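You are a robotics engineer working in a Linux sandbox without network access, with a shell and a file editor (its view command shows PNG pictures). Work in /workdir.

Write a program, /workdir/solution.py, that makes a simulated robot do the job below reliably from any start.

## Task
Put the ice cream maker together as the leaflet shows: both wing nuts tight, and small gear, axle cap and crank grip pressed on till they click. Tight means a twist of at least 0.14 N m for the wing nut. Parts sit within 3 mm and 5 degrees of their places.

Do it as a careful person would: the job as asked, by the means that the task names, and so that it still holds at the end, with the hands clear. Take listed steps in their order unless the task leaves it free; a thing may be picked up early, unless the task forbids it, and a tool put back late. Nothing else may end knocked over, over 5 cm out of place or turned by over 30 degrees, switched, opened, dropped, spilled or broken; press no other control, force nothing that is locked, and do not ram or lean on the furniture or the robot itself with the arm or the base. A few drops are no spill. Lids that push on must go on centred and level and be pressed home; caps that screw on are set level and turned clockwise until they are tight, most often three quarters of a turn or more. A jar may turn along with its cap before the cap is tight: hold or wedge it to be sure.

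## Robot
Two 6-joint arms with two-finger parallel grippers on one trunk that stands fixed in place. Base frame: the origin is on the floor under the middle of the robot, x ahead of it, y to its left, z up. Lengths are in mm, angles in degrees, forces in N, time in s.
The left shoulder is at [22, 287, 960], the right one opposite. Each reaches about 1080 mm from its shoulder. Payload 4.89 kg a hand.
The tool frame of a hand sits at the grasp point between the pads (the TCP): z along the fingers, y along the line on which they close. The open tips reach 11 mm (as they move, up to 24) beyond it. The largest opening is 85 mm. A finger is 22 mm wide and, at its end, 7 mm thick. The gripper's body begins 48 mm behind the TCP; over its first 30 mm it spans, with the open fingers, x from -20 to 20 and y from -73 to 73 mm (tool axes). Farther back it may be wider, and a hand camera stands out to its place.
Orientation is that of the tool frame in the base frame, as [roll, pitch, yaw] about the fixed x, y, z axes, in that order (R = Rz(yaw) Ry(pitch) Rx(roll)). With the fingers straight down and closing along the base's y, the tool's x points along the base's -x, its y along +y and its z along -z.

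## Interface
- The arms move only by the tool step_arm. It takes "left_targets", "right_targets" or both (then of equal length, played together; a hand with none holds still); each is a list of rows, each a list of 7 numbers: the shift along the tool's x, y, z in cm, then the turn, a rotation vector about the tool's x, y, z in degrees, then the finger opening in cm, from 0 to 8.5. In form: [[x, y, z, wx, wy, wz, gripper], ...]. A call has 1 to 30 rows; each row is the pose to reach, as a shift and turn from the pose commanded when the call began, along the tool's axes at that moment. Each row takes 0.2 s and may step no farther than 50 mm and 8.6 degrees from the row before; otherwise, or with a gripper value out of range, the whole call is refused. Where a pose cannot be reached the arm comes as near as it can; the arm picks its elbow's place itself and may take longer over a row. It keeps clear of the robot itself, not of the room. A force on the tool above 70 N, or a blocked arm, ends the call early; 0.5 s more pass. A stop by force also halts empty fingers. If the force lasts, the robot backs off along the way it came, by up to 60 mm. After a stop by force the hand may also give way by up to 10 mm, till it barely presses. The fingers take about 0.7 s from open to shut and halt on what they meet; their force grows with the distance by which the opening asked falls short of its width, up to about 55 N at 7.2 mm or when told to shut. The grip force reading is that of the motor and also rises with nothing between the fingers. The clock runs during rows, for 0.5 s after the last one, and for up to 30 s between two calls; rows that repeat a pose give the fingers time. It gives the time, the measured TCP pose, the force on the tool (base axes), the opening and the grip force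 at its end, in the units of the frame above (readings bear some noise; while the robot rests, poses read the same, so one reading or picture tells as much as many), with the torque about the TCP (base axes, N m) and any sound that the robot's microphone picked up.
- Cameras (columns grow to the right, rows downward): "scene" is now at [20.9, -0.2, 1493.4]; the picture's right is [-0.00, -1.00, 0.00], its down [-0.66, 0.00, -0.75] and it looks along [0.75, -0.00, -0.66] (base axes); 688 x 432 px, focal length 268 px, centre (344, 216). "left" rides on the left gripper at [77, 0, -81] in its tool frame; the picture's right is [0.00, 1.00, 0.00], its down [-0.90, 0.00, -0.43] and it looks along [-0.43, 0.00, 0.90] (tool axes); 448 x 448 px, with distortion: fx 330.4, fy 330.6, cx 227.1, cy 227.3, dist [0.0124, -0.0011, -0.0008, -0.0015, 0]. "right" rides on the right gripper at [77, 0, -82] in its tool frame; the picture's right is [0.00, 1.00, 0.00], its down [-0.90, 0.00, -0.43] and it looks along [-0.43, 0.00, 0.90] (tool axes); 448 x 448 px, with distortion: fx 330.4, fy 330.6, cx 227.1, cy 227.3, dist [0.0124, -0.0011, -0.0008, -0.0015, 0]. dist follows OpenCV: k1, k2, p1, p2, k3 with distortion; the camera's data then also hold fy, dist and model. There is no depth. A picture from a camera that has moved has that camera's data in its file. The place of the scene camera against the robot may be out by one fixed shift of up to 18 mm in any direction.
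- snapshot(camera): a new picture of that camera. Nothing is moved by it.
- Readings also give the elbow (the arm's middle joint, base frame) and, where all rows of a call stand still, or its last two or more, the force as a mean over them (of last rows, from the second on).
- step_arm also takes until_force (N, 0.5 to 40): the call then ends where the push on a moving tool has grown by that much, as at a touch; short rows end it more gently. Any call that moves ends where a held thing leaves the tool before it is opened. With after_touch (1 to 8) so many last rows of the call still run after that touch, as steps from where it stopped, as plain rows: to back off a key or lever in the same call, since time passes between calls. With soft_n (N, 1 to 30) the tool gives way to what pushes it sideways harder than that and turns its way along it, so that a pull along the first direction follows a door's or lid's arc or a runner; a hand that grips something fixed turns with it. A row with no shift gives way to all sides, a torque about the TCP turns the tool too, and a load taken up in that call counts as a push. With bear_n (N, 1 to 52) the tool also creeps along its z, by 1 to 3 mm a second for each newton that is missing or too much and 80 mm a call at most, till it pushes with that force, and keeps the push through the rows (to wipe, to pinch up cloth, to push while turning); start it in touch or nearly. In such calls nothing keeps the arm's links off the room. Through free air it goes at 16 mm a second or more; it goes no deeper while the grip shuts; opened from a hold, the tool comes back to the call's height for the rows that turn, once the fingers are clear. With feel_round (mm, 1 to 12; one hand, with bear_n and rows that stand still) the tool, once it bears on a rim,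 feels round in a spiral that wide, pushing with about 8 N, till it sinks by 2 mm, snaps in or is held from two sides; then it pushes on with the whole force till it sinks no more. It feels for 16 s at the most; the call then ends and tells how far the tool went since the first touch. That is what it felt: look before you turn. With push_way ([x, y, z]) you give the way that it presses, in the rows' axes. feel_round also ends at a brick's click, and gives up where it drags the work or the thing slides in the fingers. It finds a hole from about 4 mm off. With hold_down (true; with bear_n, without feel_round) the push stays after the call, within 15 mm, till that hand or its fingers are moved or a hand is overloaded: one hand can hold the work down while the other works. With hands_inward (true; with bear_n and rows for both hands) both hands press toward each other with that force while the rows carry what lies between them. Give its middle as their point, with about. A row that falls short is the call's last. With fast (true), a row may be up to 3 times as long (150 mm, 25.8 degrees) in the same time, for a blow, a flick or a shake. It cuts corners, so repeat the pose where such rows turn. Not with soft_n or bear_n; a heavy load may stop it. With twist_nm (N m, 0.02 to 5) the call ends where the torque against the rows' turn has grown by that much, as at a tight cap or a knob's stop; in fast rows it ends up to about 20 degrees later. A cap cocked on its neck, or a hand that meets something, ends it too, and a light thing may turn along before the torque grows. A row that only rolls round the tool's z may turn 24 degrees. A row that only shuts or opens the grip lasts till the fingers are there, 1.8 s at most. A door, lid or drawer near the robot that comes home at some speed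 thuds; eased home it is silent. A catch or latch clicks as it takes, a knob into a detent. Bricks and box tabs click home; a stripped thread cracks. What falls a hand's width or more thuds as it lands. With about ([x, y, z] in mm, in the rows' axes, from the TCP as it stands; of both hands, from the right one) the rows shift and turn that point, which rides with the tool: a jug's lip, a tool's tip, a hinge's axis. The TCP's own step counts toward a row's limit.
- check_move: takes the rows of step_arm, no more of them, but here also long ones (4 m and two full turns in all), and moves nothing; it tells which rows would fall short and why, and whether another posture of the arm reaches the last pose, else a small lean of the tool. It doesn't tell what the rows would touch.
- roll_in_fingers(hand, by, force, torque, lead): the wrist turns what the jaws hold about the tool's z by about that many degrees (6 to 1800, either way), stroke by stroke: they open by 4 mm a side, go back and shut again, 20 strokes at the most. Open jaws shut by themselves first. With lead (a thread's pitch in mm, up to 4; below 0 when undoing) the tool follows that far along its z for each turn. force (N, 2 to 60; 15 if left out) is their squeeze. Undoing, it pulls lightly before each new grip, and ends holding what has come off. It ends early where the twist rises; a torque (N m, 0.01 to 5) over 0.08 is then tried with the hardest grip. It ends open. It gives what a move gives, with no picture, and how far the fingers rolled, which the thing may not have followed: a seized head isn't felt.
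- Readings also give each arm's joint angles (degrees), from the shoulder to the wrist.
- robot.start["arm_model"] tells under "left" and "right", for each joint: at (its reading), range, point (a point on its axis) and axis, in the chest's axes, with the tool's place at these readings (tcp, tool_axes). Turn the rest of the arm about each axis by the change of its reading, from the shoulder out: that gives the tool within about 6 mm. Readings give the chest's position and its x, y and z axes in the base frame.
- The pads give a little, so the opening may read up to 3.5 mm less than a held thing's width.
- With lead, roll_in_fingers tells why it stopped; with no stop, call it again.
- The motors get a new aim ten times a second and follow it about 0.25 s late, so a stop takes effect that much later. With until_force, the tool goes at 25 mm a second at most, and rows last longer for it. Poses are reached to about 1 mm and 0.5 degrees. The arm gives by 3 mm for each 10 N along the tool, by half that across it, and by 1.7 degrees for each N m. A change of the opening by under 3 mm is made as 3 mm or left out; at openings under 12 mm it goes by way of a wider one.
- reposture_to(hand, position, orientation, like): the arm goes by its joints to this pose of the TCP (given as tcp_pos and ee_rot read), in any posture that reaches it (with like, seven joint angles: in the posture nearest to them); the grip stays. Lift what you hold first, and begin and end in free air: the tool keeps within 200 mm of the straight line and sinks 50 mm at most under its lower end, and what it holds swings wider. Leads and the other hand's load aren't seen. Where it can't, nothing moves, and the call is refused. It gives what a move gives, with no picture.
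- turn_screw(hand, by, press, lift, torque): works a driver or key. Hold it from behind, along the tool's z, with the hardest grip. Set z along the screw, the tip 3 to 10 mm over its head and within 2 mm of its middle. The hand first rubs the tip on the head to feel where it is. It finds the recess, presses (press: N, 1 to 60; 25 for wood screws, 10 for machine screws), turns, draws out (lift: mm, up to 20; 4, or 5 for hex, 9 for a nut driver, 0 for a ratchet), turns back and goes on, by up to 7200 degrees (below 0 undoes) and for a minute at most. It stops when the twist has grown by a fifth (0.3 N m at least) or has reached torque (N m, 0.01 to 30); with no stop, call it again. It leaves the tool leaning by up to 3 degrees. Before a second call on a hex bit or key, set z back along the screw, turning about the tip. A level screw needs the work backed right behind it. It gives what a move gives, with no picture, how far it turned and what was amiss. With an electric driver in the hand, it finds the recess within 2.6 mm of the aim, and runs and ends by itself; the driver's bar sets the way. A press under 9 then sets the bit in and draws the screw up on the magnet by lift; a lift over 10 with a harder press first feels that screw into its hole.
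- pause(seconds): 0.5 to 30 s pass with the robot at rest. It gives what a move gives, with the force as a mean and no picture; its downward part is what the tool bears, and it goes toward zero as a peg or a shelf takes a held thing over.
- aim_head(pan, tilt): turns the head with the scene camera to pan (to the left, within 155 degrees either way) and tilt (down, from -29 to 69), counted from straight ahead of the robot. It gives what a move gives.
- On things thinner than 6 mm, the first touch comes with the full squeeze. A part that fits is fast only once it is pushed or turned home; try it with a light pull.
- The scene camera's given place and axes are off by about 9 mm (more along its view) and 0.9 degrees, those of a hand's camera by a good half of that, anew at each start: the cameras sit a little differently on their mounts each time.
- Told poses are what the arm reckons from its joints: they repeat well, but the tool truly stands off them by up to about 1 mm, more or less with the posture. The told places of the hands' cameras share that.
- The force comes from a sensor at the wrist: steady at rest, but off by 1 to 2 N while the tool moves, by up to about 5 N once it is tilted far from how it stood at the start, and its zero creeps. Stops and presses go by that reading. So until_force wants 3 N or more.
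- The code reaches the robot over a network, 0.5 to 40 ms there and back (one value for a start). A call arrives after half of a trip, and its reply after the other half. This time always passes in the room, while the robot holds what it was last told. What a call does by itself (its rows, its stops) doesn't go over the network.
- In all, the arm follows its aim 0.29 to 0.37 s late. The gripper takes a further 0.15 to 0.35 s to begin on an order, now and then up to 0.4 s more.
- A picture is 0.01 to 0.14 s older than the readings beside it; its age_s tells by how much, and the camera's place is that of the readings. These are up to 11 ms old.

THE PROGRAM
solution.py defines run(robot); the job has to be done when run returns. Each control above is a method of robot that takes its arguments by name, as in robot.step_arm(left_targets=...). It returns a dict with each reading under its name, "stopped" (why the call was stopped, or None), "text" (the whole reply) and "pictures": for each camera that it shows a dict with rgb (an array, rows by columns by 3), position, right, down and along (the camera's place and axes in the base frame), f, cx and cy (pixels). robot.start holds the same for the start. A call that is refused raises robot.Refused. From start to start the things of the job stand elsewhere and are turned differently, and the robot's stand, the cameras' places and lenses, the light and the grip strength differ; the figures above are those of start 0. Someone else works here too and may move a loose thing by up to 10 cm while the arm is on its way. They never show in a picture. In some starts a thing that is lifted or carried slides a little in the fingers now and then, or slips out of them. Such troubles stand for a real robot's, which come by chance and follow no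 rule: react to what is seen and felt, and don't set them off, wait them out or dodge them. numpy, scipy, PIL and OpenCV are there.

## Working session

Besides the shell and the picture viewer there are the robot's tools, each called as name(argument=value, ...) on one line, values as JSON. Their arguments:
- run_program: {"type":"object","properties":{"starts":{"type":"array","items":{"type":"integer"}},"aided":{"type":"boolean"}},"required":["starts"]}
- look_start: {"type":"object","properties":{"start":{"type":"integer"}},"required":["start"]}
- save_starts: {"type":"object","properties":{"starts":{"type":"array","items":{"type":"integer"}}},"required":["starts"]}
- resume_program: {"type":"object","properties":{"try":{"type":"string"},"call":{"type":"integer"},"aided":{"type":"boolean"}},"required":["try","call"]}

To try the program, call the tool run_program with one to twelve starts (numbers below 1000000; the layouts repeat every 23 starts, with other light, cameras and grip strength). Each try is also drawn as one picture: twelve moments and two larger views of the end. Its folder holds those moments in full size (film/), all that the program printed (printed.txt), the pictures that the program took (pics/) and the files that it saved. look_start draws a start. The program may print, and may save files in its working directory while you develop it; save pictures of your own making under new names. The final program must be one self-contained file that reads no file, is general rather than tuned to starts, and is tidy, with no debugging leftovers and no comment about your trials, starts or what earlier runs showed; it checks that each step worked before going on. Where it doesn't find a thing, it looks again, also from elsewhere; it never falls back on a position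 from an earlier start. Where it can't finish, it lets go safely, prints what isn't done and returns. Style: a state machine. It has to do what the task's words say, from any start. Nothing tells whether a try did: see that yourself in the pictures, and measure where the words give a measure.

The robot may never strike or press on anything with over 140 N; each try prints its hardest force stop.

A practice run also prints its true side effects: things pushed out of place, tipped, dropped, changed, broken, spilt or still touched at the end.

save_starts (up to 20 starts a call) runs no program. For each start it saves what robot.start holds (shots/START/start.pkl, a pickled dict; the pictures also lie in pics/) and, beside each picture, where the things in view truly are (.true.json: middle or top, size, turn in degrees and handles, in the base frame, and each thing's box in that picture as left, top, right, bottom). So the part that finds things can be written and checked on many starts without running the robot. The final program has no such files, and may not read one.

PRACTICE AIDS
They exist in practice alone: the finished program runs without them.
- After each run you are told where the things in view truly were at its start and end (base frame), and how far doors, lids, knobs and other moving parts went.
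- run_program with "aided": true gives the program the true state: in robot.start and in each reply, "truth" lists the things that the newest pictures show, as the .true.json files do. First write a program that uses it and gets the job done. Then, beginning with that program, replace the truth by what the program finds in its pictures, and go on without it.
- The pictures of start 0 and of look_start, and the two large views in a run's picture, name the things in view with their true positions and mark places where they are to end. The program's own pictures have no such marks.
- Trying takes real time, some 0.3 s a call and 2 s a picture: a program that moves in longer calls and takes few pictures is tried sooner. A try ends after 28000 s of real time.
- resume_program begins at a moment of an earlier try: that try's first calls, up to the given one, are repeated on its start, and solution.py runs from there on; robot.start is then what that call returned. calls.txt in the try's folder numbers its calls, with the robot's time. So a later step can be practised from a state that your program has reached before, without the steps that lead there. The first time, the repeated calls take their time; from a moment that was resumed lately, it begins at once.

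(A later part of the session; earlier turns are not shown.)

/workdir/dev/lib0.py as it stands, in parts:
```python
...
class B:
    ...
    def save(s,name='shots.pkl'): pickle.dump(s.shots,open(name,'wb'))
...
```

run_program(starts=[258,259,260,261,262,263,264,265,266,267,268,269])

```text
start 258: the program ran to its end; ended at 969 s after 457 calls; force stops 0; side effects: none; picture: runs/036_start258/film.png
truly, at the start (base frame, mm): cream can middle [832.0, 148.0, 798.0], turned -19.0 degrees; dasher middle [725.0, 120.0, 820.0], turned -90.0 degrees; can cover middle [877.0, 336.0, 770.0], turned -125.0 degrees; gear bridge middle [864.0, -255.0, 787.0], turned 94.0 degrees; flanged bush middle [752.0, 207.0, 767.0], turned -7.0 degrees; wheel spacer middle [783.0, 328.0, 763.0], turned -114.0 degrees; crank wheel middle [715.0, -230.0, 774.0], turned -90.0 degrees; wing nut middle [734.0, 32.0, 766.0], turned -137.0 degrees; wing nut middle [628.0, 213.0, 761.0], turned 8.0 degrees; small gear middle [873.0, -385.0, 764.0], turned -138.0 degrees; axle cap middle [665.0, -328.0, 767.0], turned -73.0 degrees; crank grip middle [690.0, -407.0, 770.0], turned 89.0 degrees; ice cream maker work board middle [790.0, -50.0, 774.0], turned -90.0 degrees
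truly, at the end (base frame, mm): cream can middle [841.0, -48.0, 810.0], turned 25.0 degrees; dasher middle [842.0, -48.0, 835.0], turned 90.0 degrees; can cover middle [842.0, -48.0, 854.0], turned -75.0 degrees; gear bridge middle [863.0, -48.0, 886.0], turned -90.0 degrees; flanged bush middle [842.0, -48.0, 876.0], turned 83.0 degrees; wheel spacer middle [899.0, -48.0, 880.0], turned 8.0 degrees; crank wheel middle [898.0, -48.0, 900.0], turned -91.0 degrees; wing nut middle [842.0, 25.0, 885.0], turned 175.0 degrees; wing nut middle [842.0, -122.0, 885.0], turned -80.0 degrees; small gear middle [842.0, -48.0, 890.0], turned -126.0 degrees; crank grip middle [929.0, -49.0, 913.0], turned 146.0 degrees
truly, parts that move: kitchen scale tare button slides from 0 (shut) to 2 (open) mm: -0 at the start, -0 to -0 on the way, -0 at the end
The left wing nut is tight: 0.26 N m.
The right wing nut is tight: 0.26 N m.
The ice cream maker is put together.

start 259: the program ran to its end; ended at 1167 s after 519 calls; force stops 0; side effects: none; picture: runs/036_start259/film.png
truly, at the start (base frame, mm): cream can middle [891.0, 204.0, 798.0], turned -166.0 degrees; dasher middle [775.0, 220.0, 820.0], turned -90.0 degrees; can cover middle [916.0, 435.0, 770.0], turned -130.0 degrees; gear bridge middle [911.0, -180.0, 786.0], turned -90.0 degrees; flanged bush middle [905.0, 318.0, 767.0], turned -40.0 degrees; wheel spacer middle [815.0, 415.0, 763.0], turned 12.0 degrees; crank wheel middle [793.0, -104.0, 774.0], turned -16.0 degrees; wing nut middle [964.0, 334.0, 766.0], turned -177.0 degrees; wing nut middle [680.0, 407.0, 757.0], turned -96.0 degrees; small gear middle [841.0, -326.0, 764.0], turned -1.0 degrees; axle cap middle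 [710.0, -273.0, 767.0], turned -19.0 degrees; crank grip middle [781.0, -202.0, 770.0], turned 18.0 degrees
truly, at the end (base frame, mm): cream can middle [890.0, 49.0, 810.0], turned -122.0 degrees; dasher middle [891.0, 49.0, 835.0], turned -90.0 degrees; can cover middle [891.0, 49.0, 854.0], turned -111.0 degrees; gear bridge middle [912.0, 50.0, 886.0], turned -89.0 degrees; flanged bush middle [891.0, 50.0, 876.0], turned -59.0 degrees; crank wheel middle [947.0, 50.0, 900.0], turned -89.0 degrees; wing nut middle [890.0, 122.0, 885.0], turned 74.0 degrees; wing nut middle [891.0, -25.0, 885.0], turned 65.0 degrees; small gear middle [891.0, 50.0, 890.0], turned -54.0 degrees; axle cap middle [947.0, 50.0, 904.0], turned 52.0 degrees; crank grip middle [978.0, 51.0, 913.0], turned 179.0 degrees
Setback (dasher): the part has slipped out of the hand
Setback (left wing nut): the part is not in the hand
The left wing nut is tight: 0.25 N m.
The right wing nut is tight: 0.25 N m.
The ice cream maker is put together.

start 260: the program ran to its end; ended at 1058 s after 501 calls; force stops 0; side effects: none; picture: runs/036_start260/film.png
truly, at the start (base frame, mm): cream can middle [899.0, 158.0, 798.0], turned -24.0 degrees; dasher middle [725.0, 170.0, 820.0], turned -90.0 degrees; can cover middle [892.0, 381.0, 770.0], turned -101.0 degrees; gear bridge middle [851.0, -286.0, 786.0], turned 56.0 degrees; flanged bush middle [806.0, 441.0, 758.0], turned -104.0 degrees; wheel spacer middle [711.0, 389.0, 763.0], turned 123.0 degrees; crank wheel middle [680.0, -126.0, 774.0], turned -17.0 degrees; wing nut middle [954.0, 276.0, 757.0], turned 122.0 degrees; wing nut middle [628.0, 244.0, 761.0], turned -173.0 degrees; small gear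 middle [745.0, -290.0, 764.0], turned -90.0 degrees; axle cap middle [680.0, -285.0, 767.0], turned -90.0 degrees; crank grip middle [730.0, -368.0, 770.0], turned -32.0 degrees; ice cream maker work board middle [790.0, 0.0, 774.0], turned -90.0 degrees; ice cream maker tub middle [840.0, 0.0, 824.0], turned -90.0 degrees
truly, at the end (base frame, mm): cream can middle [840.0, -1.0, 810.0], turned -33.0 degrees; dasher middle [841.0, -1.0, 835.0], turned 89.0 degrees; can cover middle [841.0, -1.0, 854.0], turned -23.0 degrees; gear bridge middle [862.0, -2.0, 886.0], turned -91.0 degrees; flanged bush middle [841.0, -1.0, 876.0], turned -43.0 degrees; wheel spacer middle [897.0, -3.0, 880.0], turned -114.0 degrees; crank wheel middle [897.0, -3.0, 900.0], turned -90.0 degrees; wing nut middle [842.0, 72.0, 885.0], turned 42.0 degrees; wing nut middle [839.0, -74.0, 885.0], turned 169.0 degrees; small gear middle [841.0, -1.0, 890.0], turned 161.0 degrees; axle cap middle [898.0, -3.0, 904.0], turned 126.0 degrees; crank grip middle [928.0, -3.0, 913.0], turned -141.0 degrees
truly, parts that move: kitchen scale tare button slides from 0 (shut) to 2 (open) mm: -0 at the start, -0 to -0 on the way, -0 at the end
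Setback (can cover): the part is not in the hand
The left wing nut is tight: 0.28 N m.
The right wing nut is tight: 0.25 N m.
The ice cream maker is put together.

start 261: the program ran to its end; ended at 1125 s after 518 calls; force stops 0; side effects: none; picture: runs/036_start261/film.png
truly, at the start (base frame, mm): cream can middle [964.0, 231.0, 798.0], turned 69.0 degrees; dasher middle [775.0, 220.0, 820.0], turned -90.0 degrees; can cover middle [827.0, 473.0, 769.0], turned 179.0 degrees; gear bridge middle [952.0, -245.0, 781.0], turned -163.0 degrees; flanged bush middle [887.0, 338.0, 767.0], turned -13.0 degrees; wheel spacer middle [931.0, 379.0, 763.0], turned 44.0 degrees; crank wheel middle [738.0, -1.0, 774.0], turned 121.0 degrees; wing nut middle [826.0, 204.0, 766.0], turned -111.0 degrees; wing nut middle [681.0, 417.0, 758.0], turned -80.0 degrees; small gear middle [887.0, -332.0, 764.0], turned 109.0 degrees; axle cap middle [714.0, -216.0, 767.0], turned -14.0 degrees; crank grip middle [771.0, -268.0, 770.0], turned -46.0 degrees; ice cream maker work board middle [840.0, 50.0, 774.0], turned -90.0 degrees; ice cream maker tub middle [890.0, 50.0, 824.0], turned -90.0 degrees
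truly, at the end (base frame, mm): cream can middle [890.0, 48.0, 810.0], turned 61.0 degrees; dasher middle [890.0, 47.0, 835.0], turned 91.0 degrees; can cover middle [890.0, 48.0, 854.0], turned 96.0 degrees; gear bridge middle [911.0, 47.0, 886.0], turned -91.0 degrees; flanged bush middle [890.0, 48.0, 876.0], turned -30.0 degrees; crank wheel middle [946.0, 46.0, 900.0], turned -92.0 degrees; wing nut middle [891.0, 122.0, 885.0], turned -137.0 degrees; wing nut middle [888.0, -25.0, 885.0], turned 11.0 degrees; small gear middle [890.0, 48.0, 890.0], turned 20.0 degrees; axle cap middle [947.0, 46.0, 904.0], turned 68.0 degrees; crank grip middle [977.0, 45.0, 913.0], turned -140.0 degrees
truly, parts that move: kitchen scale tare button slides from 0 (shut) to 2 (open) mm: -0 at the start, -0 to -0 on the way, -0 at the end
The left wing nut is tight: 0.24 N m.
The right wing nut is tight: 0.26 N m.
The ice cream maker is put together.

start 262: the program ran to its end; ended at 1069 s after 487 calls; force stops 0; side effects: none; picture: runs/036_start262/film.png
truly, at the start (base frame, mm): cream can middle [812.0, 108.0, 798.0], turned -102.0 degrees; dasher middle [725.0, 120.0, 820.0], turned -90.0 degrees; can cover middle [891.0, 293.0, 770.0], turned 45.0 degrees; gear bridge middle [880.0, -255.0, 787.0], turned -145.0 degrees; flanged bush middle [770.0, 268.0, 767.0], turned 149.0 degrees; wheel spacer middle [721.0, 397.0, 754.0], turned 13.0 degrees; crank wheel middle [686.0, -204.0, 774.0], turned -99.0 degrees; wing nut middle [920.0, 158.0, 766.0], turned -173.0 degrees; wing nut middle [673.0, 335.0, 766.0], turned -63.0 degrees; small gear middle [777.0, -402.0, 764.0], turned 116.0 degrees; axle cap middle [680.0, -335.0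, 767.0], turned -90.0 degrees; crank grip middle [728.0, -324.0, 770.0], turned 30.0 degrees; ice cream maker work board middle [790.0, -50.0, 774.0], turned -90.0 degrees; ice cream maker tub middle [840.0, -50.0, 824.0], turned -90.0 degrees
truly, at the end (base frame, mm): cream can middle [841.0, -50.0, 810.0], turned -37.0 degrees; dasher middle [841.0, -50.0, 835.0], turned 90.0 degrees; can cover middle [841.0, -49.0, 854.0], turned 84.0 degrees; gear bridge middle [862.0, -50.0, 886.0], turned -90.0 degrees; flanged bush middle [841.0, -49.0, 876.0], turned -97.0 degrees; wheel spacer middle [897.0, -50.0, 880.0], turned 42.0 degrees; crank wheel middle [897.0, -50.0, 900.0], turned -90.0 degrees; wing nut middle [841.0, -123.0, 885.0], turned 51.0 degrees; wing nut middle [841.0, 24.0, 885.0], turned -2.0 degrees; small gear middle [841.0, -50.0, 890.0], turned 126.0 degrees; axle cap middle [898.0, -50.0, 904.0], turned 74.0 degrees; crank grip middle [928.0, -50.0, 913.0], turned 123.0 degrees
truly, parts that move: salad spinner crank turns from 0 (shut) to 360 (open) degrees: 0 at the start, 0 to 0 on the way, 0 at the end; kitchen scale tare button slides from 0 (shut) to 2 (open) mm: -0 at the start, -0 to -0 on the way, -0 at the end
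The left wing nut is tight: 0.27 N m.
Setback (right wing nut): the part is not in the hand
The right wing nut is tight: 0.24 N m.
The ice cream maker is put together.

start 263: the program ran to its end; ended at 1512 s after 678 calls; force stops 0; side effects: none; picture: runs/036_start263/film.png
truly, at the start (base frame, mm): cream can middle [932.0, 305.0, 798.0], turned -83.0 degrees; dasher middle [725.0, 270.0, 820.0], turned -90.0 degrees; can cover middle [852.0, 484.0, 770.0], turned -10.0 degrees; gear bridge middle [887.0, -141.0, 786.0], turned -25.0 degrees; flanged bush middle [867.0, 394.0, 767.0], turned -61.0 degrees; wheel spacer middle [756.0, 476.0, 763.0], turned -176.0 degrees; crank wheel middle [694.0, -38.0, 774.0], turned -105.0 degrees; wing nut middle [950.0, 394.0, 757.0], turned -17.0 degrees; wing nut middle [651.0, 443.0, 766.0], turned 84.0 degrees; small gear middle [840.0, -271.0, 764.0], turned -18.0 degrees; axle cap middle [666.0, -124.0, 767.0], turned -35.0 degrees; crank grip middle [709.0, -221.0, 770.0], turned -94.0 degrees
truly, at the end (base frame, mm): cream can middle [841.0, 101.0, 810.0], turned -94.0 degrees; dasher middle [842.0, 101.0, 835.0], turned 90.0 degrees; can cover middle [842.0, 101.0, 854.0], turned -8.0 degrees; gear bridge middle [863.0, 100.0, 886.0], turned -90.0 degrees; flanged bush middle [842.0, 101.0, 876.0], turned -53.0 degrees; crank wheel middle [898.0, 100.0, 900.0], turned -91.0 degrees; wing nut middle [841.0, 28.0, 885.0], turned -1.0 degrees; wing nut middle [842.0, 175.0, 885.0], turned -89.0 degrees; small gear middle [842.0, 101.0, 890.0], turned -161.0 degrees; axle cap middle [898.0, 100.0, 904.0], turned -32.0 degrees; crank grip middle [929.0, 99.0, 913.0], turned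 -112.0 degrees
truly, parts that move: salad spinner crank turns from 0 (shut) to 360 (open) degrees: 0 at the start, 0 to 0 on the way, 0 at the end; kitchen scale tare button slides from 0 (shut) to 2 (open) mm: -0 at the start, -0 to -0 on the way, -0 at the end
Setback (dasher): the part finds no way in
Setback (can cover): the part has slipped out of the hand
Setback (left wing nut): the part has slipped out of the hand
The left wing nut is tight: 0.24 N m.
Setback (right wing nut): the part is not in the hand
The right wing nut is tight: 0.24 N m.
Setback (flanged bush): the part is not where it was
Setback (wheel spacer): the part has slipped out of the hand
Setback (crank wheel): the part has slipped out of the hand
The ice cream maker is put together.

start 264: the program ran to its end; ended at 1317 s after 589 calls; force stops 0; side effects: none; picture: runs/036_start264/film.png
truly, at the start (base frame, mm): cream can middle [920.0, 220.0, 798.0], turned -90.0 degrees; dasher middle [775.0, 220.0, 820.0], turned -90.0 degrees; can cover middle [912.0, 444.0, 770.0], turned -161.0 degrees; gear bridge middle [911.0, -180.0, 786.0], turned -90.0 degrees; flanged bush middle [924.0, 335.0, 767.0], turned -174.0 degrees; wheel spacer middle [819.0, 374.0, 763.0], turned -173.0 degrees; crank wheel middle [785.0, -120.0, 774.0], turned 78.0 degrees; wing nut middle [745.0, 450.0, 766.0], turned -4.0 degrees; small gear middle [821.0, -265.0, 764.0], turned -123.0 degrees; axle cap middle [721.0, -272.0, 767.0], turned -90.0 degrees; crank grip middle [768.0, -293.0, 770.0], turned 148.0 degrees
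truly, at the end (base frame, mm): cream can middle [891.0, 49.0, 810.0], turned -71.0 degrees; dasher middle [891.0, 49.0, 835.0], turned 88.0 degrees; can cover middle [891.0, 49.0, 854.0], turned -143.0 degrees; gear bridge middle [912.0, 48.0, 886.0], turned -91.0 degrees; flanged bush middle [891.0, 49.0, 876.0], turned 163.0 degrees; crank wheel middle [947.0, 47.0, 900.0], turned -91.0 degrees; wing nut middle [893.0, 123.0, 885.0], turned -44.0 degrees; wing nut middle [889.0, -24.0, 885.0], turned -87.0 degrees; small gear middle [891.0, 49.0, 890.0], turned 162.0 degrees; axle cap middle [948.0, 47.0, 904.0], turned -53.0 degrees; crank grip middle [978.0, 46.0, 913.0], turned 152.0 degrees
truly, parts that move: kitchen scale tare button slides from 0 (shut) to 2 (open) mm: -0 at the start, -0 to -0 on the way, -0 at the end
Setback (can cover): the part is not in the hand
Setback (left wing nut): the part is not in the hand
The left wing nut is tight: 0.24 N m.
The right wing nut is tight: 0.25 N m.
The ice cream maker is put together.

start 265: the program ran to its end; ended at 1142 s after 531 calls; force stops 0; side effects: none; picture: runs/036_start265/film.png
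truly, at the start (base frame, mm): cream can middle [920.0, 170.0, 798.0], turned -90.0 degrees; dasher middle [775.0, 170.0, 820.0], turned -90.0 degrees; can cover middle [920.0, 290.0, 770.0], turned -90.0 degrees; gear bridge middle [916.0, -319.0, 783.0], turned -116.0 degrees; flanged bush middle [894.0, 395.0, 767.0], turned -12.0 degrees; wheel spacer middle [823.0, 394.0, 763.0], turned 37.0 degrees; crank wheel middle [730.0, -130.0, 774.0], turned -133.0 degrees; wing nut middle [723.0, 260.0, 766.0], turned 165.0 degrees; small gear middle [811.0, -303.0, 764.0], turned 149.0 degrees; axle cap middle [711.0, -231.0, 767.0], turned -133.0 degrees; crank grip middle [760.0, -355.0, 777.0], turned -90.0 degrees
truly, at the end (base frame, mm): cream can middle [891.0, 0.0, 810.0], turned -77.0 degrees; dasher middle [891.0, 0.0, 835.0], turned 90.0 degrees; can cover middle [891.0, 1.0, 854.0], turned 7.0 degrees; gear bridge middle [912.0, 0.0, 886.0], turned -90.0 degrees; flanged bush middle [892.0, 1.0, 876.0], turned 53.0 degrees; crank wheel middle [947.0, 0.0, 900.0], turned -91.0 degrees; wing nut middle [891.0, -73.0, 885.0], turned -127.0 degrees; wing nut middle [891.0, 74.0, 885.0], turned -154.0 degrees; small gear middle [891.0, 0.0, 890.0], turned 90.0 degrees; axle cap middle [948.0, 0.0, 904.0], turned 34.0 degrees; crank grip middle [978.0, 0.0, 913.0], turned 178.0 degrees
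truly, parts that move: salad spinner crank turns from 0 (shut) to 360 (open) degrees: 0 at the start, 0 to 0 on the way, 0 at the end; kitchen scale tare button slides from 0 (shut) to 2 (open) mm: -0 at the start, -0 to -0 on the way, -0 at the end
Setback (can cover): the part is not in the hand
The left wing nut is tight: 0.30 N m.
The right wing nut is tight: 0.26 N m.
The ice cream maker is put together.

start 266: the program ran to its end; ended at 1272 s after 590 calls; force stops 0; side effects: none; picture: runs/036_start266/film.png
truly, at the start (base frame, mm): cream can middle [938.0, 321.0, 798.0], turned 114.0 degrees; dasher middle [725.0, 270.0, 820.0], turned -90.0 degrees; can cover middle [865.0, 501.0, 770.0], turned 92.0 degrees; gear bridge middle [824.0, -231.0, 783.0], turned 88.0 degrees; flanged bush middle [739.0, 403.0, 767.0], turned -73.0 degrees; wheel spacer middle [788.0, 532.0, 754.0], turned 66.0 degrees; crank wheel middle [691.0, -83.0, 774.0], turned 141.0 degrees; wing nut middle [688.0, 308.0, 766.0], turned -164.0 degrees; wing nut middle [655.0, 424.0, 766.0], turned 140.0 degrees; small gear middle [944.0, -167.0, 763.0], turned -5.0 degrees; axle cap middle [680.0, -185.0, 767.0], turned -90.0 degrees; crank grip middle [689.0, 23.0, 770.0], turned 35.0 degrees
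truly, at the end (base frame, mm): cream can middle [838.0, 99.0, 810.0], turned 114.0 degrees; dasher middle [838.0, 99.0, 835.0], turned 90.0 degrees; can cover middle [838.0, 100.0, 854.0], turned 112.0 degrees; gear bridge middle [859.0, 99.0, 886.0], turned -90.0 degrees; flanged bush middle [838.0, 100.0, 876.0], turned -72.0 degrees; crank wheel middle [894.0, 99.0, 900.0], turned -90.0 degrees; wing nut middle [838.0, 173.0, 885.0], turned 43.0 degrees; wing nut middle [838.0, 26.0, 885.0], turned 150.0 degrees; small gear middle [838.0, 100.0, 890.0], turned -162.0 degrees; axle cap middle [895.0, 99.0, 904.0], turned -89.0 degrees; crank grip middle [925.0, 99.0, 913.0], turned 124.0 degrees
truly, parts that move: kitchen scale tare button slides from 0 (shut) to 2 (open) mm: -0 at the start, -0 to -0 on the way, -0 at the end
Setback (gear bridge): the part has moved
The left wing nut is tight: 0.26 N m.
The right wing nut is tight: 0.25 N m.
Setback (wheel spacer): the part has slipped out of the hand
Setback (small gear): the part has slipped out of the hand
Setback (crank wheel): the part has slipped out of the hand
The ice cream maker is put together.

start 267: the program ran to its end; ended at 1043 s after 502 calls; force stops 0; side effects: none; picture: runs/036_start267/film.png
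truly, at the start (base frame, mm): cream can middle [870.0, 270.0, 798.0], turned -90.0 degrees; dasher middle [725.0, 270.0, 820.0], turned -90.0 degrees; can cover middle [846.0, 401.0, 770.0], turned 92.0 degrees; gear bridge middle [896.0, -142.0, 786.0], turned -76.0 degrees; flanged bush middle [835.0, 478.0, 767.0], turned 86.0 degrees; wheel spacer middle [759.0, 417.0, 763.0], turned 139.0 degrees; crank wheel middle [688.0, -155.0, 774.0], turned 114.0 degrees; wing nut middle [729.0, 344.0, 766.0], turned 71.0 degrees; wing nut middle [628.0, 328.0, 760.0], turned 144.0 degrees; small gear middle [778.0, -266.0, 764.0], turned -33.0 degrees; axle cap middle [736.0, 155.0, 767.0], turned -20.0 degrees; crank grip middle [710.0, -255.0, 777.0], turned -90.0 degrees; ice cream maker work board middle [790.0, 100.0, 774.0], turned -90.0 degrees; ice cream maker tub middle [840.0, 100.0, 824.0], turned -90.0 degrees
truly, at the end (base frame, mm): cream can middle [840.0, 100.0, 810.0], turned -63.0 degrees; dasher middle [841.0, 101.0, 835.0], turned 90.0 degrees; can cover middle [841.0, 101.0, 854.0], turned 48.0 degrees; gear bridge middle [862.0, 101.0, 886.0], turned -89.0 degrees; flanged bush middle [841.0, 101.0, 876.0], turned 84.0 degrees; crank wheel middle [897.0, 102.0, 900.0], turned -88.0 degrees; wing nut middle [840.0, 174.0, 885.0], turned -92.0 degrees; wing nut middle [842.0, 27.0, 885.0], turned 143.0 degrees; small gear middle [841.0, 101.0, 890.0], turned -125.0 degrees; axle cap middle [898.0, 102.0, 904.0], turned -30.0 degrees; crank grip middle [928.0, 103.0, 913.0], turned -53.0 degrees
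truly, parts that move: kitchen scale tare button slides from 0 (shut) to 2 (open) mm: -0 at the start, -0 to -0 on the way, -0 at the end
Setback (can cover): the part is not in the hand
The left wing nut is tight: 0.25 N m.
The right wing nut is tight: 0.39 N m.
Setback (crank wheel): the part is caught
The ice cream maker is put together.

start 268: the program ran to its end; ended at 1230 s after 549 calls; force stops 0; side effects: none; picture: runs/036_start268/film.png
truly, at the start (base frame, mm): cream can middle [950.0, 277.0, 798.0], turned 11.0 degrees; dasher middle [775.0, 270.0, 820.0], turned -90.0 degrees; can cover middle [945.0, 408.0, 770.0], turned 154.0 degrees; gear bridge middle [940.0, -155.0, 786.0], turned 107.0 degrees; flanged bush middle [847.0, 393.0, 767.0], turned -76.0 degrees; wheel spacer middle [773.0, 440.0, 763.0], turned 25.0 degrees; crank wheel middle [765.0, -80.0, 774.0], turned -90.0 degrees; wing nut middle [836.0, 220.0, 766.0], turned -39.0 degrees; wing nut middle [701.0, 424.0, 766.0], turned -114.0 degrees; small gear middle [883.0, -265.0, 764.0], turned 84.0 degrees; axle cap middle [716.0, -160.0, 767.0], turned 81.0 degrees; crank grip middle [773.0, -184.0, 770.0], turned -43.0 degrees; ice cream maker tub middle [890.0, 100.0, 824.0], turned -90.0 degrees; ice cream maker work board middle [840.0, 100.0, 774.0], turned -90.0 degrees
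truly, at the end (base frame, mm): cream can middle [892.0, 99.0, 810.0], turned -6.0 degrees; dasher middle [892.0, 99.0, 835.0], turned 85.0 degrees; can cover middle [892.0, 99.0, 854.0], turned 151.0 degrees; gear bridge middle [913.0, 97.0, 886.0], turned -92.0 degrees; flanged bush middle [892.0, 99.0, 876.0], turned 33.0 degrees; wheel spacer middle [948.0, 96.0, 880.0], turned 128.0 degrees; crank wheel middle [948.0, 96.0, 900.0], turned -93.0 degrees; wing nut middle [894.0, 172.0, 885.0], turned -97.0 degrees; wing nut middle [889.0, 25.0, 885.0], turned 180.0 degrees; small gear middle [892.0, 99.0, 890.0], turned 52.0 degrees; axle cap middle [948.0, 96.0, 904.0], turned 170.0 degrees; crank grip middle [979.0, 95.0, 913.0], turned -126.0 degrees
truly, parts that move: kitchen scale tare button slides from 0 (shut) to 2 (open) mm: -0 at the start, -0 to -0 on the way, -0 at the end
Setback (left wing nut): the part is not in the hand
The left wing nut is tight: 0.35 N m.
The right wing nut is tight: 0.26 N m.
The ice cream maker is put together.

start 269: the program ran to its end; ended at 1075 s after 502 calls; force stops 0; side effects: none; picture: runs/036_start269/film.png
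truly, at the start (base frame, mm): cream can middle [926.0, 116.0, 798.0], turned 75.0 degrees; dasher middle [725.0, 120.0, 820.0], turned -90.0 degrees; can cover middle [898.0, 232.0, 770.0], turned 96.0 degrees; gear bridge middle [863.0, -388.0, 783.0], turned 129.0 degrees; flanged bush middle [792.0, 217.0, 767.0], turned -180.0 degrees; wheel spacer middle [878.0, 313.0, 763.0], turned 66.0 degrees; crank wheel middle [764.0, -200.0, 774.0], turned 163.0 degrees; wing nut middle [760.0, 89.0, 766.0], turned 76.0 degrees; wing nut middle [648.0, 341.0, 766.0], turned -179.0 degrees; small gear middle [784.0, -418.0, 764.0], turned -26.0 degrees; axle cap middle [680.0, -335.0, 767.0], turned -90.0 degrees; crank grip middle [727.0, -340.0, 770.0], turned -124.0 degrees; ice cream maker work board middle [790.0, -50.0, 774.0], turned -90.0 degrees; ice cream maker tub middle [840.0, -50.0, 824.0], turned -90.0 degrees
truly, at the end (base frame, mm): cream can middle [838.0, -52.0, 810.0], turned 65.0 degrees; dasher middle [839.0, -52.0, 835.0], turned 90.0 degrees; can cover middle [839.0, -52.0, 854.0], turned 126.0 degrees; gear bridge middle [861.0, -52.0, 886.0], turned -91.0 degrees; flanged bush middle [839.0, -52.0, 876.0], turned -75.0 degrees; wheel spacer middle [896.0, -52.0, 880.0], turned 127.0 degrees; crank wheel middle [896.0, -52.0, 900.0], turned -90.0 degrees; wing nut middle [839.0, 22.0, 885.0], turned 13.0 degrees; wing nut middle [838.0, -125.0, 885.0], turned 32.0 degrees; small gear middle [839.0, -52.0, 890.0], turned -19.0 degrees; axle cap middle [896.0, -52.0, 904.0], turned 71.0 degrees; crank grip middle [927.0, -52.0, 913.0], turned -66.0 degrees
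truly, parts that move: salad spinner crank turns from 0 (shut) to 360 (open) degrees: 0 at the start, 0 to 0 on the way, 0 at the end; kitchen scale tare button slides from 0 (shut) to 2 (open) mm: -0 at the start, -0 to -0 on the way, -0 at the end
The left wing nut is tight: 0.26 N m.
The right wing nut is tight: 0.26 N m.
The ice cream maker is put together.
```

View /workdir/runs/036_start258/film.png

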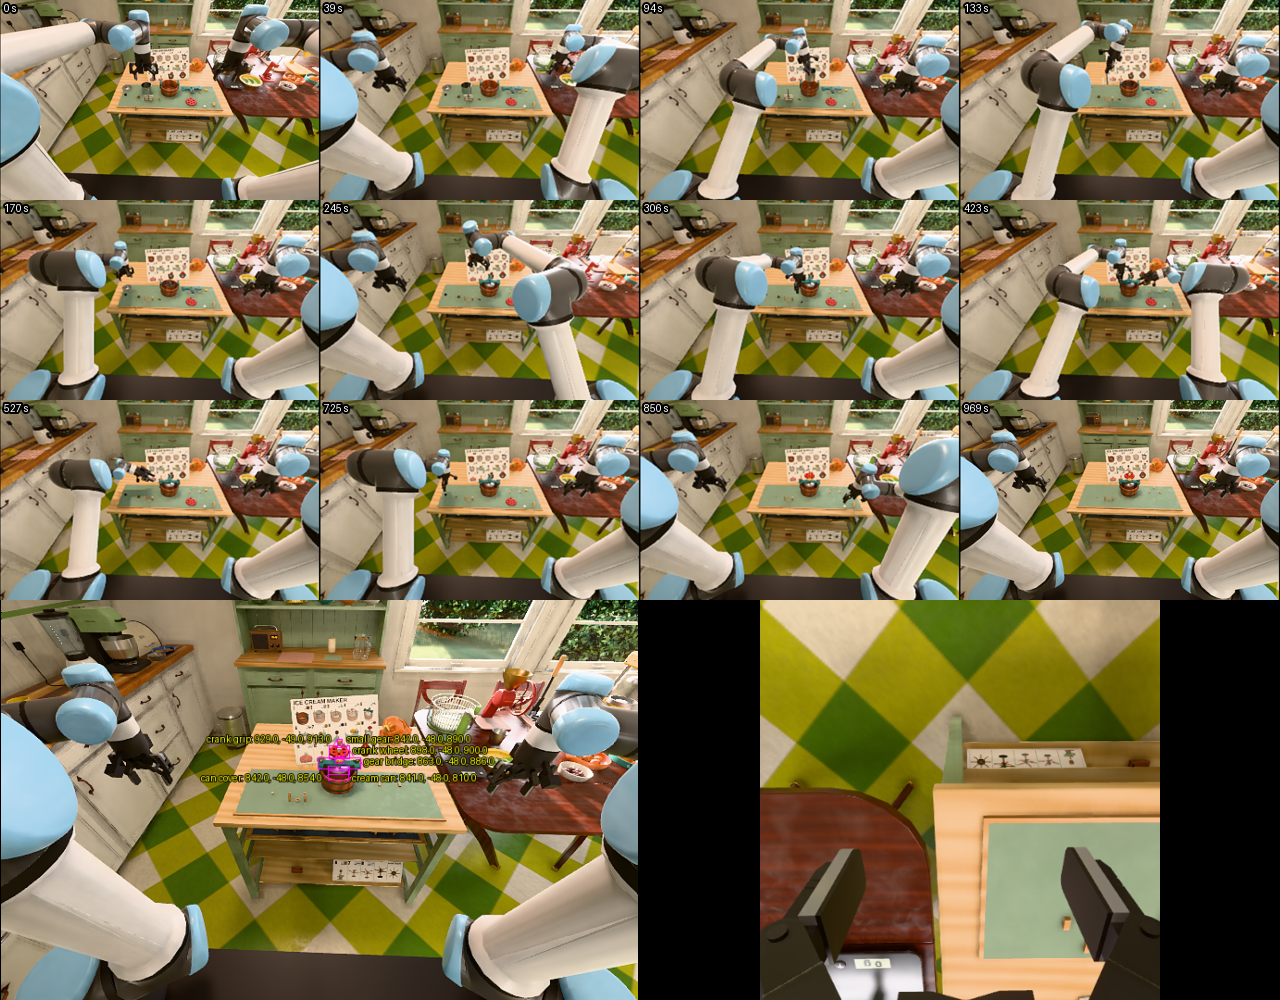

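```bash
cd /workdir && cp solution.py dev/keep/final_036.py; ls runs/036_start258 runs/036_start258/film; ls runs/036_start258/pics | tail -8; tail -5 runs/036_start258/calls.txt
```

```text
runs/036_start258:
calls.txt
film
film.png
pics
printed.txt
solution.py

runs/036_start258/film:
00_0s.png
01_39s.png
02_94s.png
03_133s.png
04_170s.png
05_245s.png
06_306s.png
07_423s.png
08_527s.png
09_725s.png
10_850s.png
11_969s.png
488_right.json
488_right.png
491_right.json
491_right.png
505_right.json
505_right.png
507_right.json
507_right.png
453 961.9 s step_arm
454 961.9 s snapshot
455 964.9 s step_arm
456 964.9 s snapshot
457 969.4 s step_arm
```

```bash
cd /workdir && cat > dev/ends.py <<'EOF'
"""ends.py GLOB: the last two hand pictures of each try -> /tmp/e.png"""
import sys,glob,os
from PIL import Image, ImageDraw
runs=sorted(glob.glob('/workdir/runs/'+sys.argv[1])); S=300; C=6
im=Image.new('RGB',(S*C,S*((2*len(runs)+C-1)//C)))
for i,r in enumerate(runs):
    ps=sorted(glob.glob(r+'/pics/*.png'),key=lambda p:int(os.path.basename(p).split('_')[0]))[-2:]
    for j,p in enumerate(ps):
        t=Image.open(p).convert('RGB').rotate(180).crop((54,54,394,394)).resize((S,S),Image.LANCZOS); ImageDraw.Draw(t).text((3,3),r[-3:],fill='yellow')
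        k=2*i+j; im.paste(t,(k%C*S,k//C*S))
im.save('/tmp/e.png')
EOF
python3 dev/ends.py '036_*'
```

```text
(no output)
```

View /tmp/e.png

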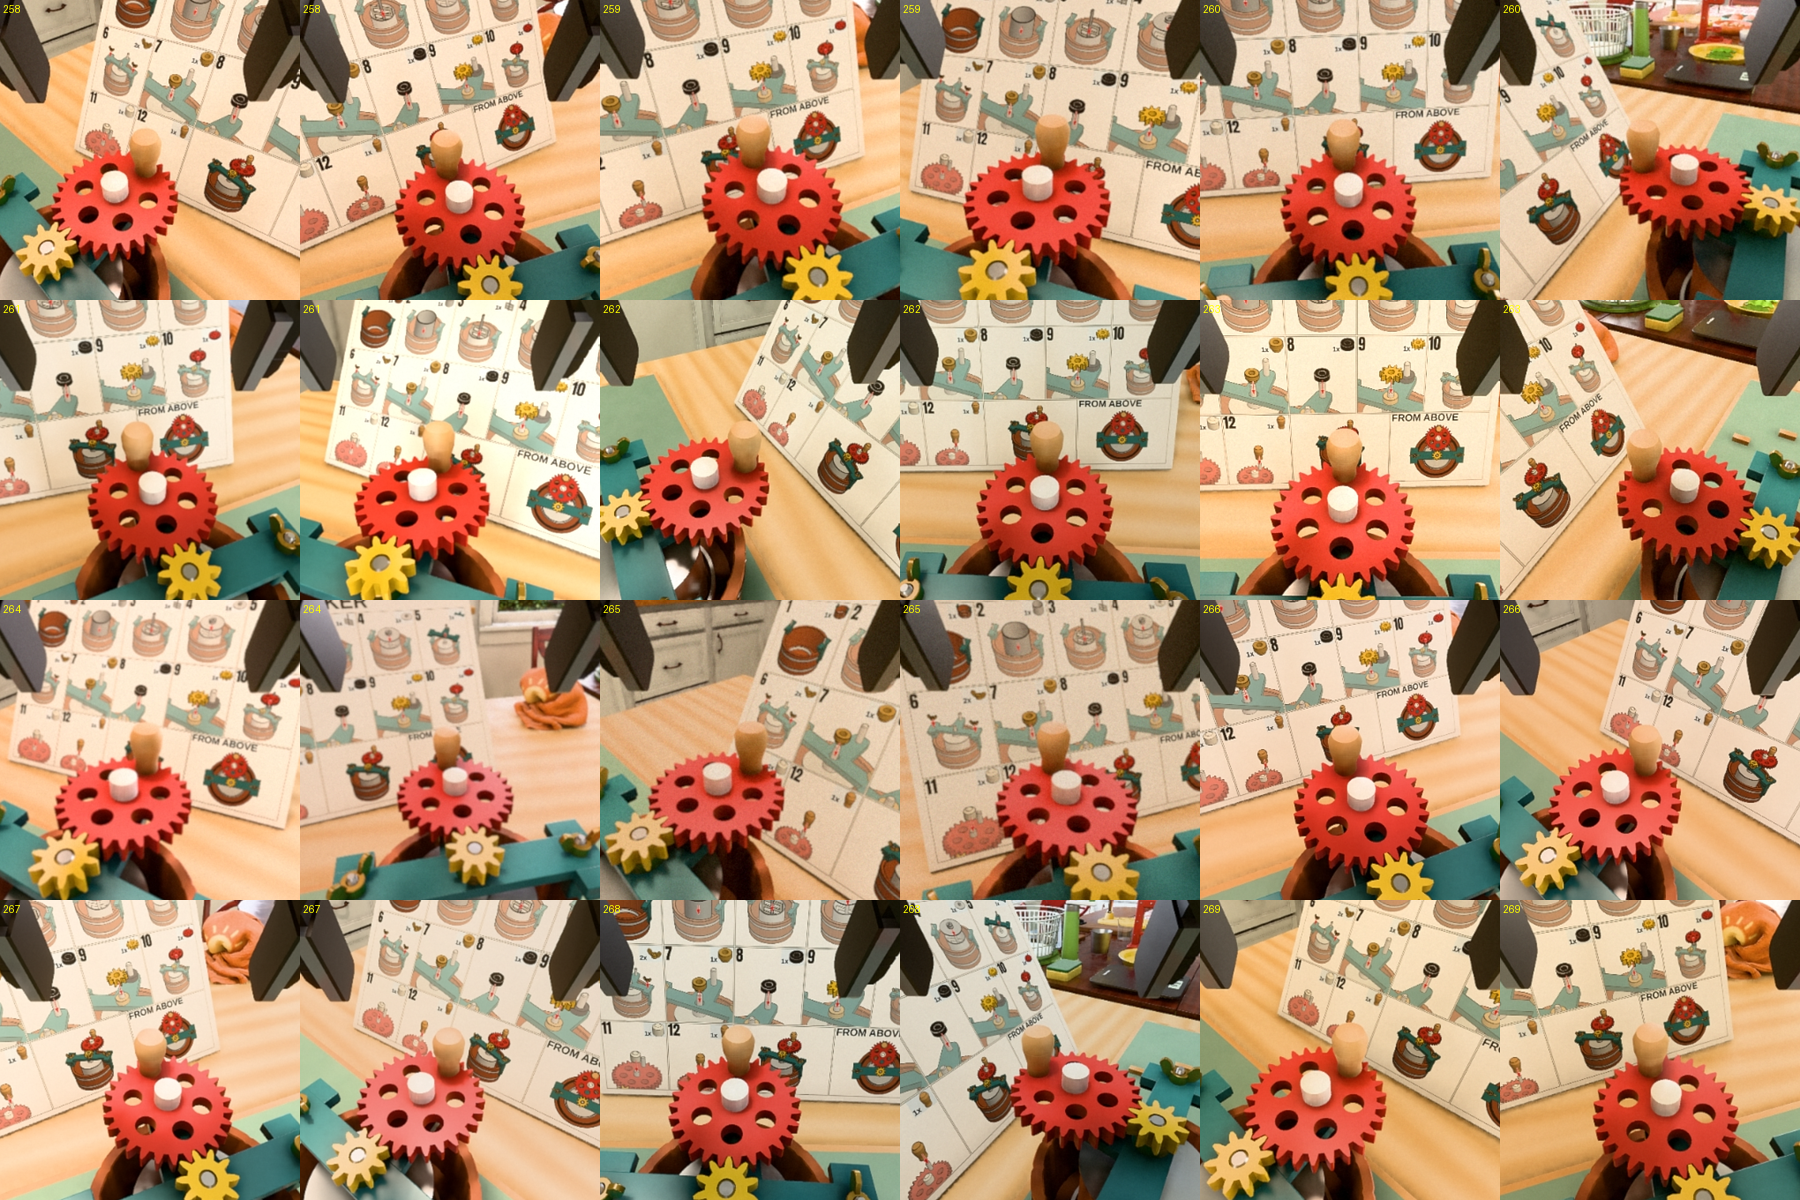

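```bash
cd /workdir && cat dev/c.sh; for r in runs/02[89]_* runs/03[12]_*; do grep -H "Setback" $r/printed.txt; done | sed 's/.*Setback//' | sort | uniq -c | sort -rn | head -40; grep -l "can cover): the part is not in the hand" runs/02[89]_*/printed.txt runs/03[12]_*/printed.txt
```

```text
#!/bin/bash
# c.sh RUN FROM,TO : compact log lines by number
sed -n "$2p" $(ls -d /workdir/runs/$1* | tail -1)/log.txt | grep -v '  track' | sed -e 's/; ice cream maker tub.*//' -e 's/ hand): the force on the tool changed.*/ TOUCH/' -e 's/in row \([0-9]*\) (\(left\|right\)/r\1/' -e 's/, /,/g' -e "s/'//g" -e 's/\.0\b//g' -e 's/until_force: /uf/' -e 's/  */ /g' -e "${T:+#}s/T\[[^]]*\] //" | cut -c1-${3:-150}
     17  (right wing nut): the move was cut short
     13  (gear bridge): the part is not in the hand
     12  (wheel spacer): no grasp suits the part
     10  (right wing nut): something is missing
      8  (dasher): something is missing
      7  (left wing nut): the fingers met something
      5  (gear bridge): the part is not where it was
      5  (can cover): the part is not in the hand
      4  (right wing nut): the part is not in the hand
      4  (right wing nut): the part has slipped out of the hand
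      4  (left wing nut): the move was cut short
      3  (gear bridge): the fingers met something
      3  (dasher): no grasp suits the part
      3  (crank wheel): the part has slipped out of the hand
      2  (left wing nut): the part is not in the hand
      2  (gear bridge): something is missing
      2  (dasher): the part is not where it was
      2  (dasher): the part has slipped out of the hand
      2  (cream can): the part is not in the hand
      1  (right wing nut): this grasp does not suit the machine
      1  (right wing nut): there is no clear way
      1  (right wing nut): the part is not where it was
      1  (left wing nut): the part sits badly in the hand
      1  (left wing nut): the part is not where it was
      1  (left wing nut): the part has slipped out of the hand
      1  (left wing nut): the part has moved
      1  (gear bridge): the part is out of place
      1  (gear bridge): the part is not in the machine
      1  (gear bridge): the part has slipped out of the hand
      1  (flanged bush): the part is not where it was
      1  (flanged bush): the part is not in the hand
      1  (flanged bush): the part has moved
      1  (cream can): the part is not where it was
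      1  (cream can): the part has slipped out of the hand
      1  (cream can): the part finds no way in
      1  (cream can): the fingers met something
      1  (cream can): something is missing
      1  (crank wheel): the part is not where it was
      1  (crank wheel): the part has moved
      1  (crank grip): the part has slipped out of the hand
runs/029_start178/printed.txt
runs/029_start180/printed.txt
runs/029_start185/printed.txt
runs/031_start202/printed.txt
runs/032_start228/printed.txt
```

```bash
cd /workdir && for r in 029_start178 029_start180 029_start185 031_start202 032_start228; do n=$(grep -n "TROUBLE.*not in the hand" runs/$r/log.txt | while IFS=: read k rest; do if sed -n "$((k+1))p" runs/$r/log.txt | grep -q "can cover"; then echo $k; fi; done | head -1); echo "#### $r $n"; dev/c.sh $r $((n-14)),$((n+1)) 170 | grep -v truth; done
```

```text
#### 029_start178 136
== look can cover call 77 time 168.5
 . 78 [171.9] r n11 p[560.1,-419.7,1030.1] F[0,0.5,-0.7] w85.1 
 . 79 [174.6] l n10 p[802.2,235.5,893.4] F[-0.2,0.2,0.3] w85.1 
 . 81 [177.9] l n13 p[825.8,187.6,893.6] F[-0.7,-0.1,0] w85.1 
look 0.85 [842.9 226.6 759.6] tilt 0.1 yaw -5.4 #18
== plan can cover call 82 time 177.9
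plan [842.9 226.6 770.3] tilt 0.1 yaw -5.4 roll 0 2.01 left w 23.6 lean 15.95 to None
== pick can cover call 82 time 177.9
 . 83 [180.6] l n8 p[858.5,235.4,855.3] F[0.2,0,1.8] w34.4 
ready 0.76 of 0.55 [-0. -0.1 0.1] tilt 0.5 yaw 0.1 #19
 . 85 [184.1] l n14 {uf4.5} p[843.8,226.8,797.4] F[0.2,0.5,1.3] w34.4 
 . 86 [185.7] l n2 p[843.9,226.9,797.4] F[0,0.2,1.3] w0 
!! TROUBLE Trouble(the part is not in the hand) 
== recover can cover call 86 time 185.7
#### 029_start180 135
== choose dasher call 77 time 161.1
== look can cover call 77 time 161.1
 . 78 [164.5] l n11 p[756.5,412.7,894.3] F[0.4,-0.4,-0.4] w85.2 
 . 80 [167.9] l n13 p[773.5,361.9,894.2] F[0.5,0.3,-0.6] w85.2 
look 0.89 [793.9 396.9 760.9] tilt 0.6 yaw 0.1 #18
== plan can cover call 81 time 167.9
plan [794. 396.9 771.7] tilt 0.6 yaw 0.1 roll -0 1.51 left w 23.6 lean 8.55 to None
== pick can cover call 81 time 167.9
 . 82 [171] l n10 p[801.4,398.6,857.5] F[0.3,0.5,-0.4] w34.8 
ready 0.7 of 0.6 [ 0.5 -0.2 -0. ] tilt 0.2 yaw -0.1 #19
 . 84 [174.3] l n13 {uf4.5} p[793.1,396.7,798.1] F[0.4,0.6,-0.2] w34.8 
 . 85 [175.9] l n2 p[793,396.6,798.2] F[0.4,0.7,-0.1] w0 
!! TROUBLE Trouble(the part is not in the hand) 
== recover can cover call 85 time 175.9
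#### 029_start185 134
== choose dasher call 76 time 160.7
== look can cover call 76 time 160.7
 . 77 [164.4] l n12 p[697.4,447.2,895.3] F[0.2,0.3,-0.2] w85.3 
 . 79 [167.8] l n13 p[678.7,397,895.4] F[0,0.3,0] w85.3 
look 0.95 [717.3 410.3 760.4] tilt 0.4 yaw 6.6 #18
== plan can cover call 80 time 167.8
plan [717.4 410.3 771.2] tilt 0.4 yaw 6.6 roll -0 1.51 left w 23.6 lean 8.38 to None
== pick can cover call 80 time 167.8
 . 81 [170.4] l n5 p[724.3,412.6,856.8] F[0.2,0.2,-0.5] w34.3 
ready 0.71 of 0.67 [ 0.9 0.1 -0. ] tilt 0.2 yaw 0.1 #19
 . 83 [173.8] l n13 {uf4.5} p[716.8,411.1,797.4] F[0.6,0.4,-0.1] w34.3 
 . 84 [175.4] l n2 p[716.8,411.1,797.4] F[0.6,0.2,0] w0 
!! TROUBLE Trouble(the part is not in the hand) 
== recover can cover call 84 time 175.4
#### 031_start202 201
 . 135 [270.3] l n14 {uf4.5} p[896.4,487.2,796] F[-0.1,0.2,0] w34.7 
 . 136 [271.8] l n2 p[896.4,487.2,796] F[0.1,0.5,0.1] w22 
 . 137 [273.3] l n4 {uf15} p[896.4,487,809.5] F[-0.2,0.3,-0.6] w22 
== line_up can cover call 137 time 273.3
 . 138 [277.5] l n17 p[840.2,99.9,939.4] F[-0.4,0.4,-0.2] w22 
held 0.35 slip [ 1.42 0.15 -0. ] moved [-1.14 -0.16 -0.85] [-0.05 -0.24 0.02] [839.2 99.8 902.1] tilt 0.2 yaw 15.3 #28
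machine 0.46 [839.9 100.2 759.1] tilt 0 yaw 0 #29
 base dasher 0.38 [ 0.2 0.5 15.4] tilt 0.1 yaw -177.2 #30
== insert can cover call 139 time 277.5
 . 140 [280.8] l n21 {uf4} p[841.1,101,919.3] F[-0.3,1.2,0.2] w0 r12 hand): the held thing left the tool; the commanded pose is now the measured one 
peck 0 off [-0.02 0.33] foot 122.91 gate 136
!! TROUBLE Trouble(the part is not in the hand) 
== recover can cover call 140 time 280.8
#### 032_start228 136
== look can cover call 77 time 167.4
 . 78 [170.5] l n9 p[860.9,339.9,898] F[0.4,-0.4,-0.2] w85.2 
 . 80 [173.9] l n13 p[852.9,282.5,897.7] F[0.5,0,0.1] w85.2 
look 0.83 [890.6 306.9 759.4] tilt 0.1 yaw -4.4 #18
== plan can cover call 81 time 173.9
plan [890.6 306.9 770.2] tilt 0.1 yaw -4.4 roll 0 1.95 left w 23.6 lean 16 to None
== pick can cover call 81 time 173.9
 . 82 [176.6] l n8 p[899.6,322.3,854.5] F[0.3,0.3,-0.2] w34.8 
ready 0.77 of 0.53 [0.5 1. 0.1] tilt 0.4 yaw 0 #19
 . 84 [180.1] l n13 {uf4.5} p[890.9,308,797.6] F[0.1,0.4,0.1] w34.8 
 . 85 [181.2] l n2 p[890.6,309.3,797.8] F[0.1,0.1,0] w34.8 
 . 86 [182.9] l n2 p[890.6,309.3,797.8] F[0.1,0,0.1] w0 
!! TROUBLE Trouble(the part is not in the hand) 
== recover can cover call 86 time 182.9
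```

```bash
cd /workdir && for r in 029_start178 029_start180 029_start185 032_start228; do n=$(grep -n "TROUBLE.*not in the hand" runs/$r/log.txt | head -1 | cut -d: -f1); echo "#### $r $n"; dev/c.sh $r $((n-5)),$((n+32)) 170 | grep -v "^ \. \|^==" | head -12; done
```

```text
#### 029_start178 136
ready 0.76 of 0.55 [-0. -0.1 0.1] tilt 0.5 yaw 0.1 #19
 truth can cover [842,227,770] yaw -6 tilt 0 z [759,780]
!! TROUBLE Trouble(the part is not in the hand) 
 offer cover 0.96 0.65 [855. 158. 766.] [853.4 159.7 759.5] tilt 0.1 yaw -0.3 #20
 offer cover 0.33 0.08 [809. 176. 766.] [828. 160.2 759.3] tilt 0 yaw 1 #21
 offer cover 0.96 0.65 [855. 158. 766.] [853.4 159.7 759.5] tilt 0.1 yaw -0.3 #22
 offer cover 0.33 0.08 [809. 176. 766.] [828. 160.2 759.3] tilt 0 yaw 1 #23
found cover 0.96 [853.4 159.7 770.2] tilt 0.1 yaw -0.3 roll 0
look 0.87 [853.3 159.2 759.6] tilt 0.1 yaw -1.4 #24
 truth can cover [853,160,770] yaw -5 tilt 0 z [759,780]
plan [853.3 159.3 770.4] tilt 0.1 yaw -1.4 roll 0 2.06 left w 23.6 lean 16 to None
ready 0.74 of 0.58 [0.4 0.3 0.1] tilt 0.5 yaw -0 #25
#### 029_start180 135
ready 0.7 of 0.6 [ 0.5 -0.2 -0. ] tilt 0.2 yaw -0.1 #19
 truth can cover [794,397,770] yaw 106 tilt 0 z [759,780]
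!! TROUBLE Trouble(the part is not in the hand) 
 offer cover 0.86 0.56 [869. 365. 766.] [868. 365.2 759.6] tilt 0 yaw 0.6 #20
 offer cover 0.32 0.09 [841. 545. 757.] [838.1 561.8 750.4] tilt 0 yaw 0.6 #21
 offer cover 0.86 0.56 [869. 365. 766.] [868. 365.2 759.6] tilt 0 yaw 0.6 #22
 offer cover 0.32 0.09 [841. 545. 757.] [838.1 561.8 750.4] tilt 0 yaw 0.6 #23
found cover 0.86 [868. 365.2 770.4] tilt 0 yaw 0.6 roll 0
look 0.8 [868.4 364.2 759.7] tilt 0 yaw -2.4 #24
 truth can cover [868,364,770] yaw 106 tilt 0 z [759,780]
plan [868.4 364.2 770.4] tilt 0 yaw -2.4 roll -0 1.51 left w 23.6 lean 8.01 to None
ready 0.73 of 0.5 [0.5 0.3 0. ] tilt 0.5 yaw 0.1 #25
#### 029_start185 134
ready 0.71 of 0.67 [ 0.9 0.1 -0. ] tilt 0.2 yaw 0.1 #19
 truth can cover [718,411,770] yaw 102 tilt 0 z [759,780]
!! TROUBLE Trouble(the part is not in the hand) 
 offer cover 0.89 0.59 [742. 347. 766.] [738.4 351.4 759.4] tilt 0 yaw -1 #20
 offer cover 0.35 0.11 [730. 395. 766.] [740.9 375. 757.7] tilt 6.3 yaw 2.1 #21
 offer cover 0.89 0.59 [742. 347. 766.] [738.4 351.4 759.4] tilt 0 yaw -1 #22
 offer cover 0.3 0.09 [730. 299. 766.] [726.1 316.6 764. ] tilt 4.8 yaw 2.6 #23
found cover 0.89 [738.4 351.4 770.2] tilt 0 yaw -1 roll 0
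look 0.87 [738.6 350.9 759.3] tilt 0 yaw 0.4 #24
 truth can cover [739,352,770] yaw 97 tilt 0 z [759,780]
plan [738.6 350.9 770.1] tilt 0 yaw 0.4 roll 0 1.51 left w 23.6 lean 7.96 to None
ready 0.76 of 0.58 [0.5 0.9 0. ] tilt 0.4 yaw -0 #25
#### 032_start228 136
ready 0.77 of 0.53 [0.5 1. 0.1] tilt 0.4 yaw 0 #19
 truth can cover [890,307,770] yaw 75 tilt 0 z [759,780]
!! TROUBLE Trouble(the part is not in the hand) 
 offer cover 0.91 0.59 [906. 210. 766.] [904.4 212.5 759.4] tilt 0 yaw 8 #20
 offer cover 0.26 0.05 [906. 160. 766.] [893.4 176.2 759.1] tilt 0 yaw -1.2 #21
 offer cover 0.91 0.59 [906. 210. 766.] [904.4 212.5 759.4] tilt 0 yaw 8 #22
 offer cover 0.26 0.05 [906. 160. 766.] [893.4 176.2 759.1] tilt 0 yaw -1.2 #23
found cover 0.91 [904.4 212.5 770.1] tilt 0 yaw 8 roll 0
look 0.82 [904.7 211.4 759.4] tilt 0.1 yaw 10.5 #24
 truth can cover [904,212,770] yaw 79 tilt 0 z [759,780]
plan [904.7 211.4 770.1] tilt 0.1 yaw 10.5 roll 0 1.99 left w 23.6 lean 15.95 to None
ready 0.79 of 0.52 [1.2 0.6 0. ] tilt 0.4 yaw 0.2 #25
```

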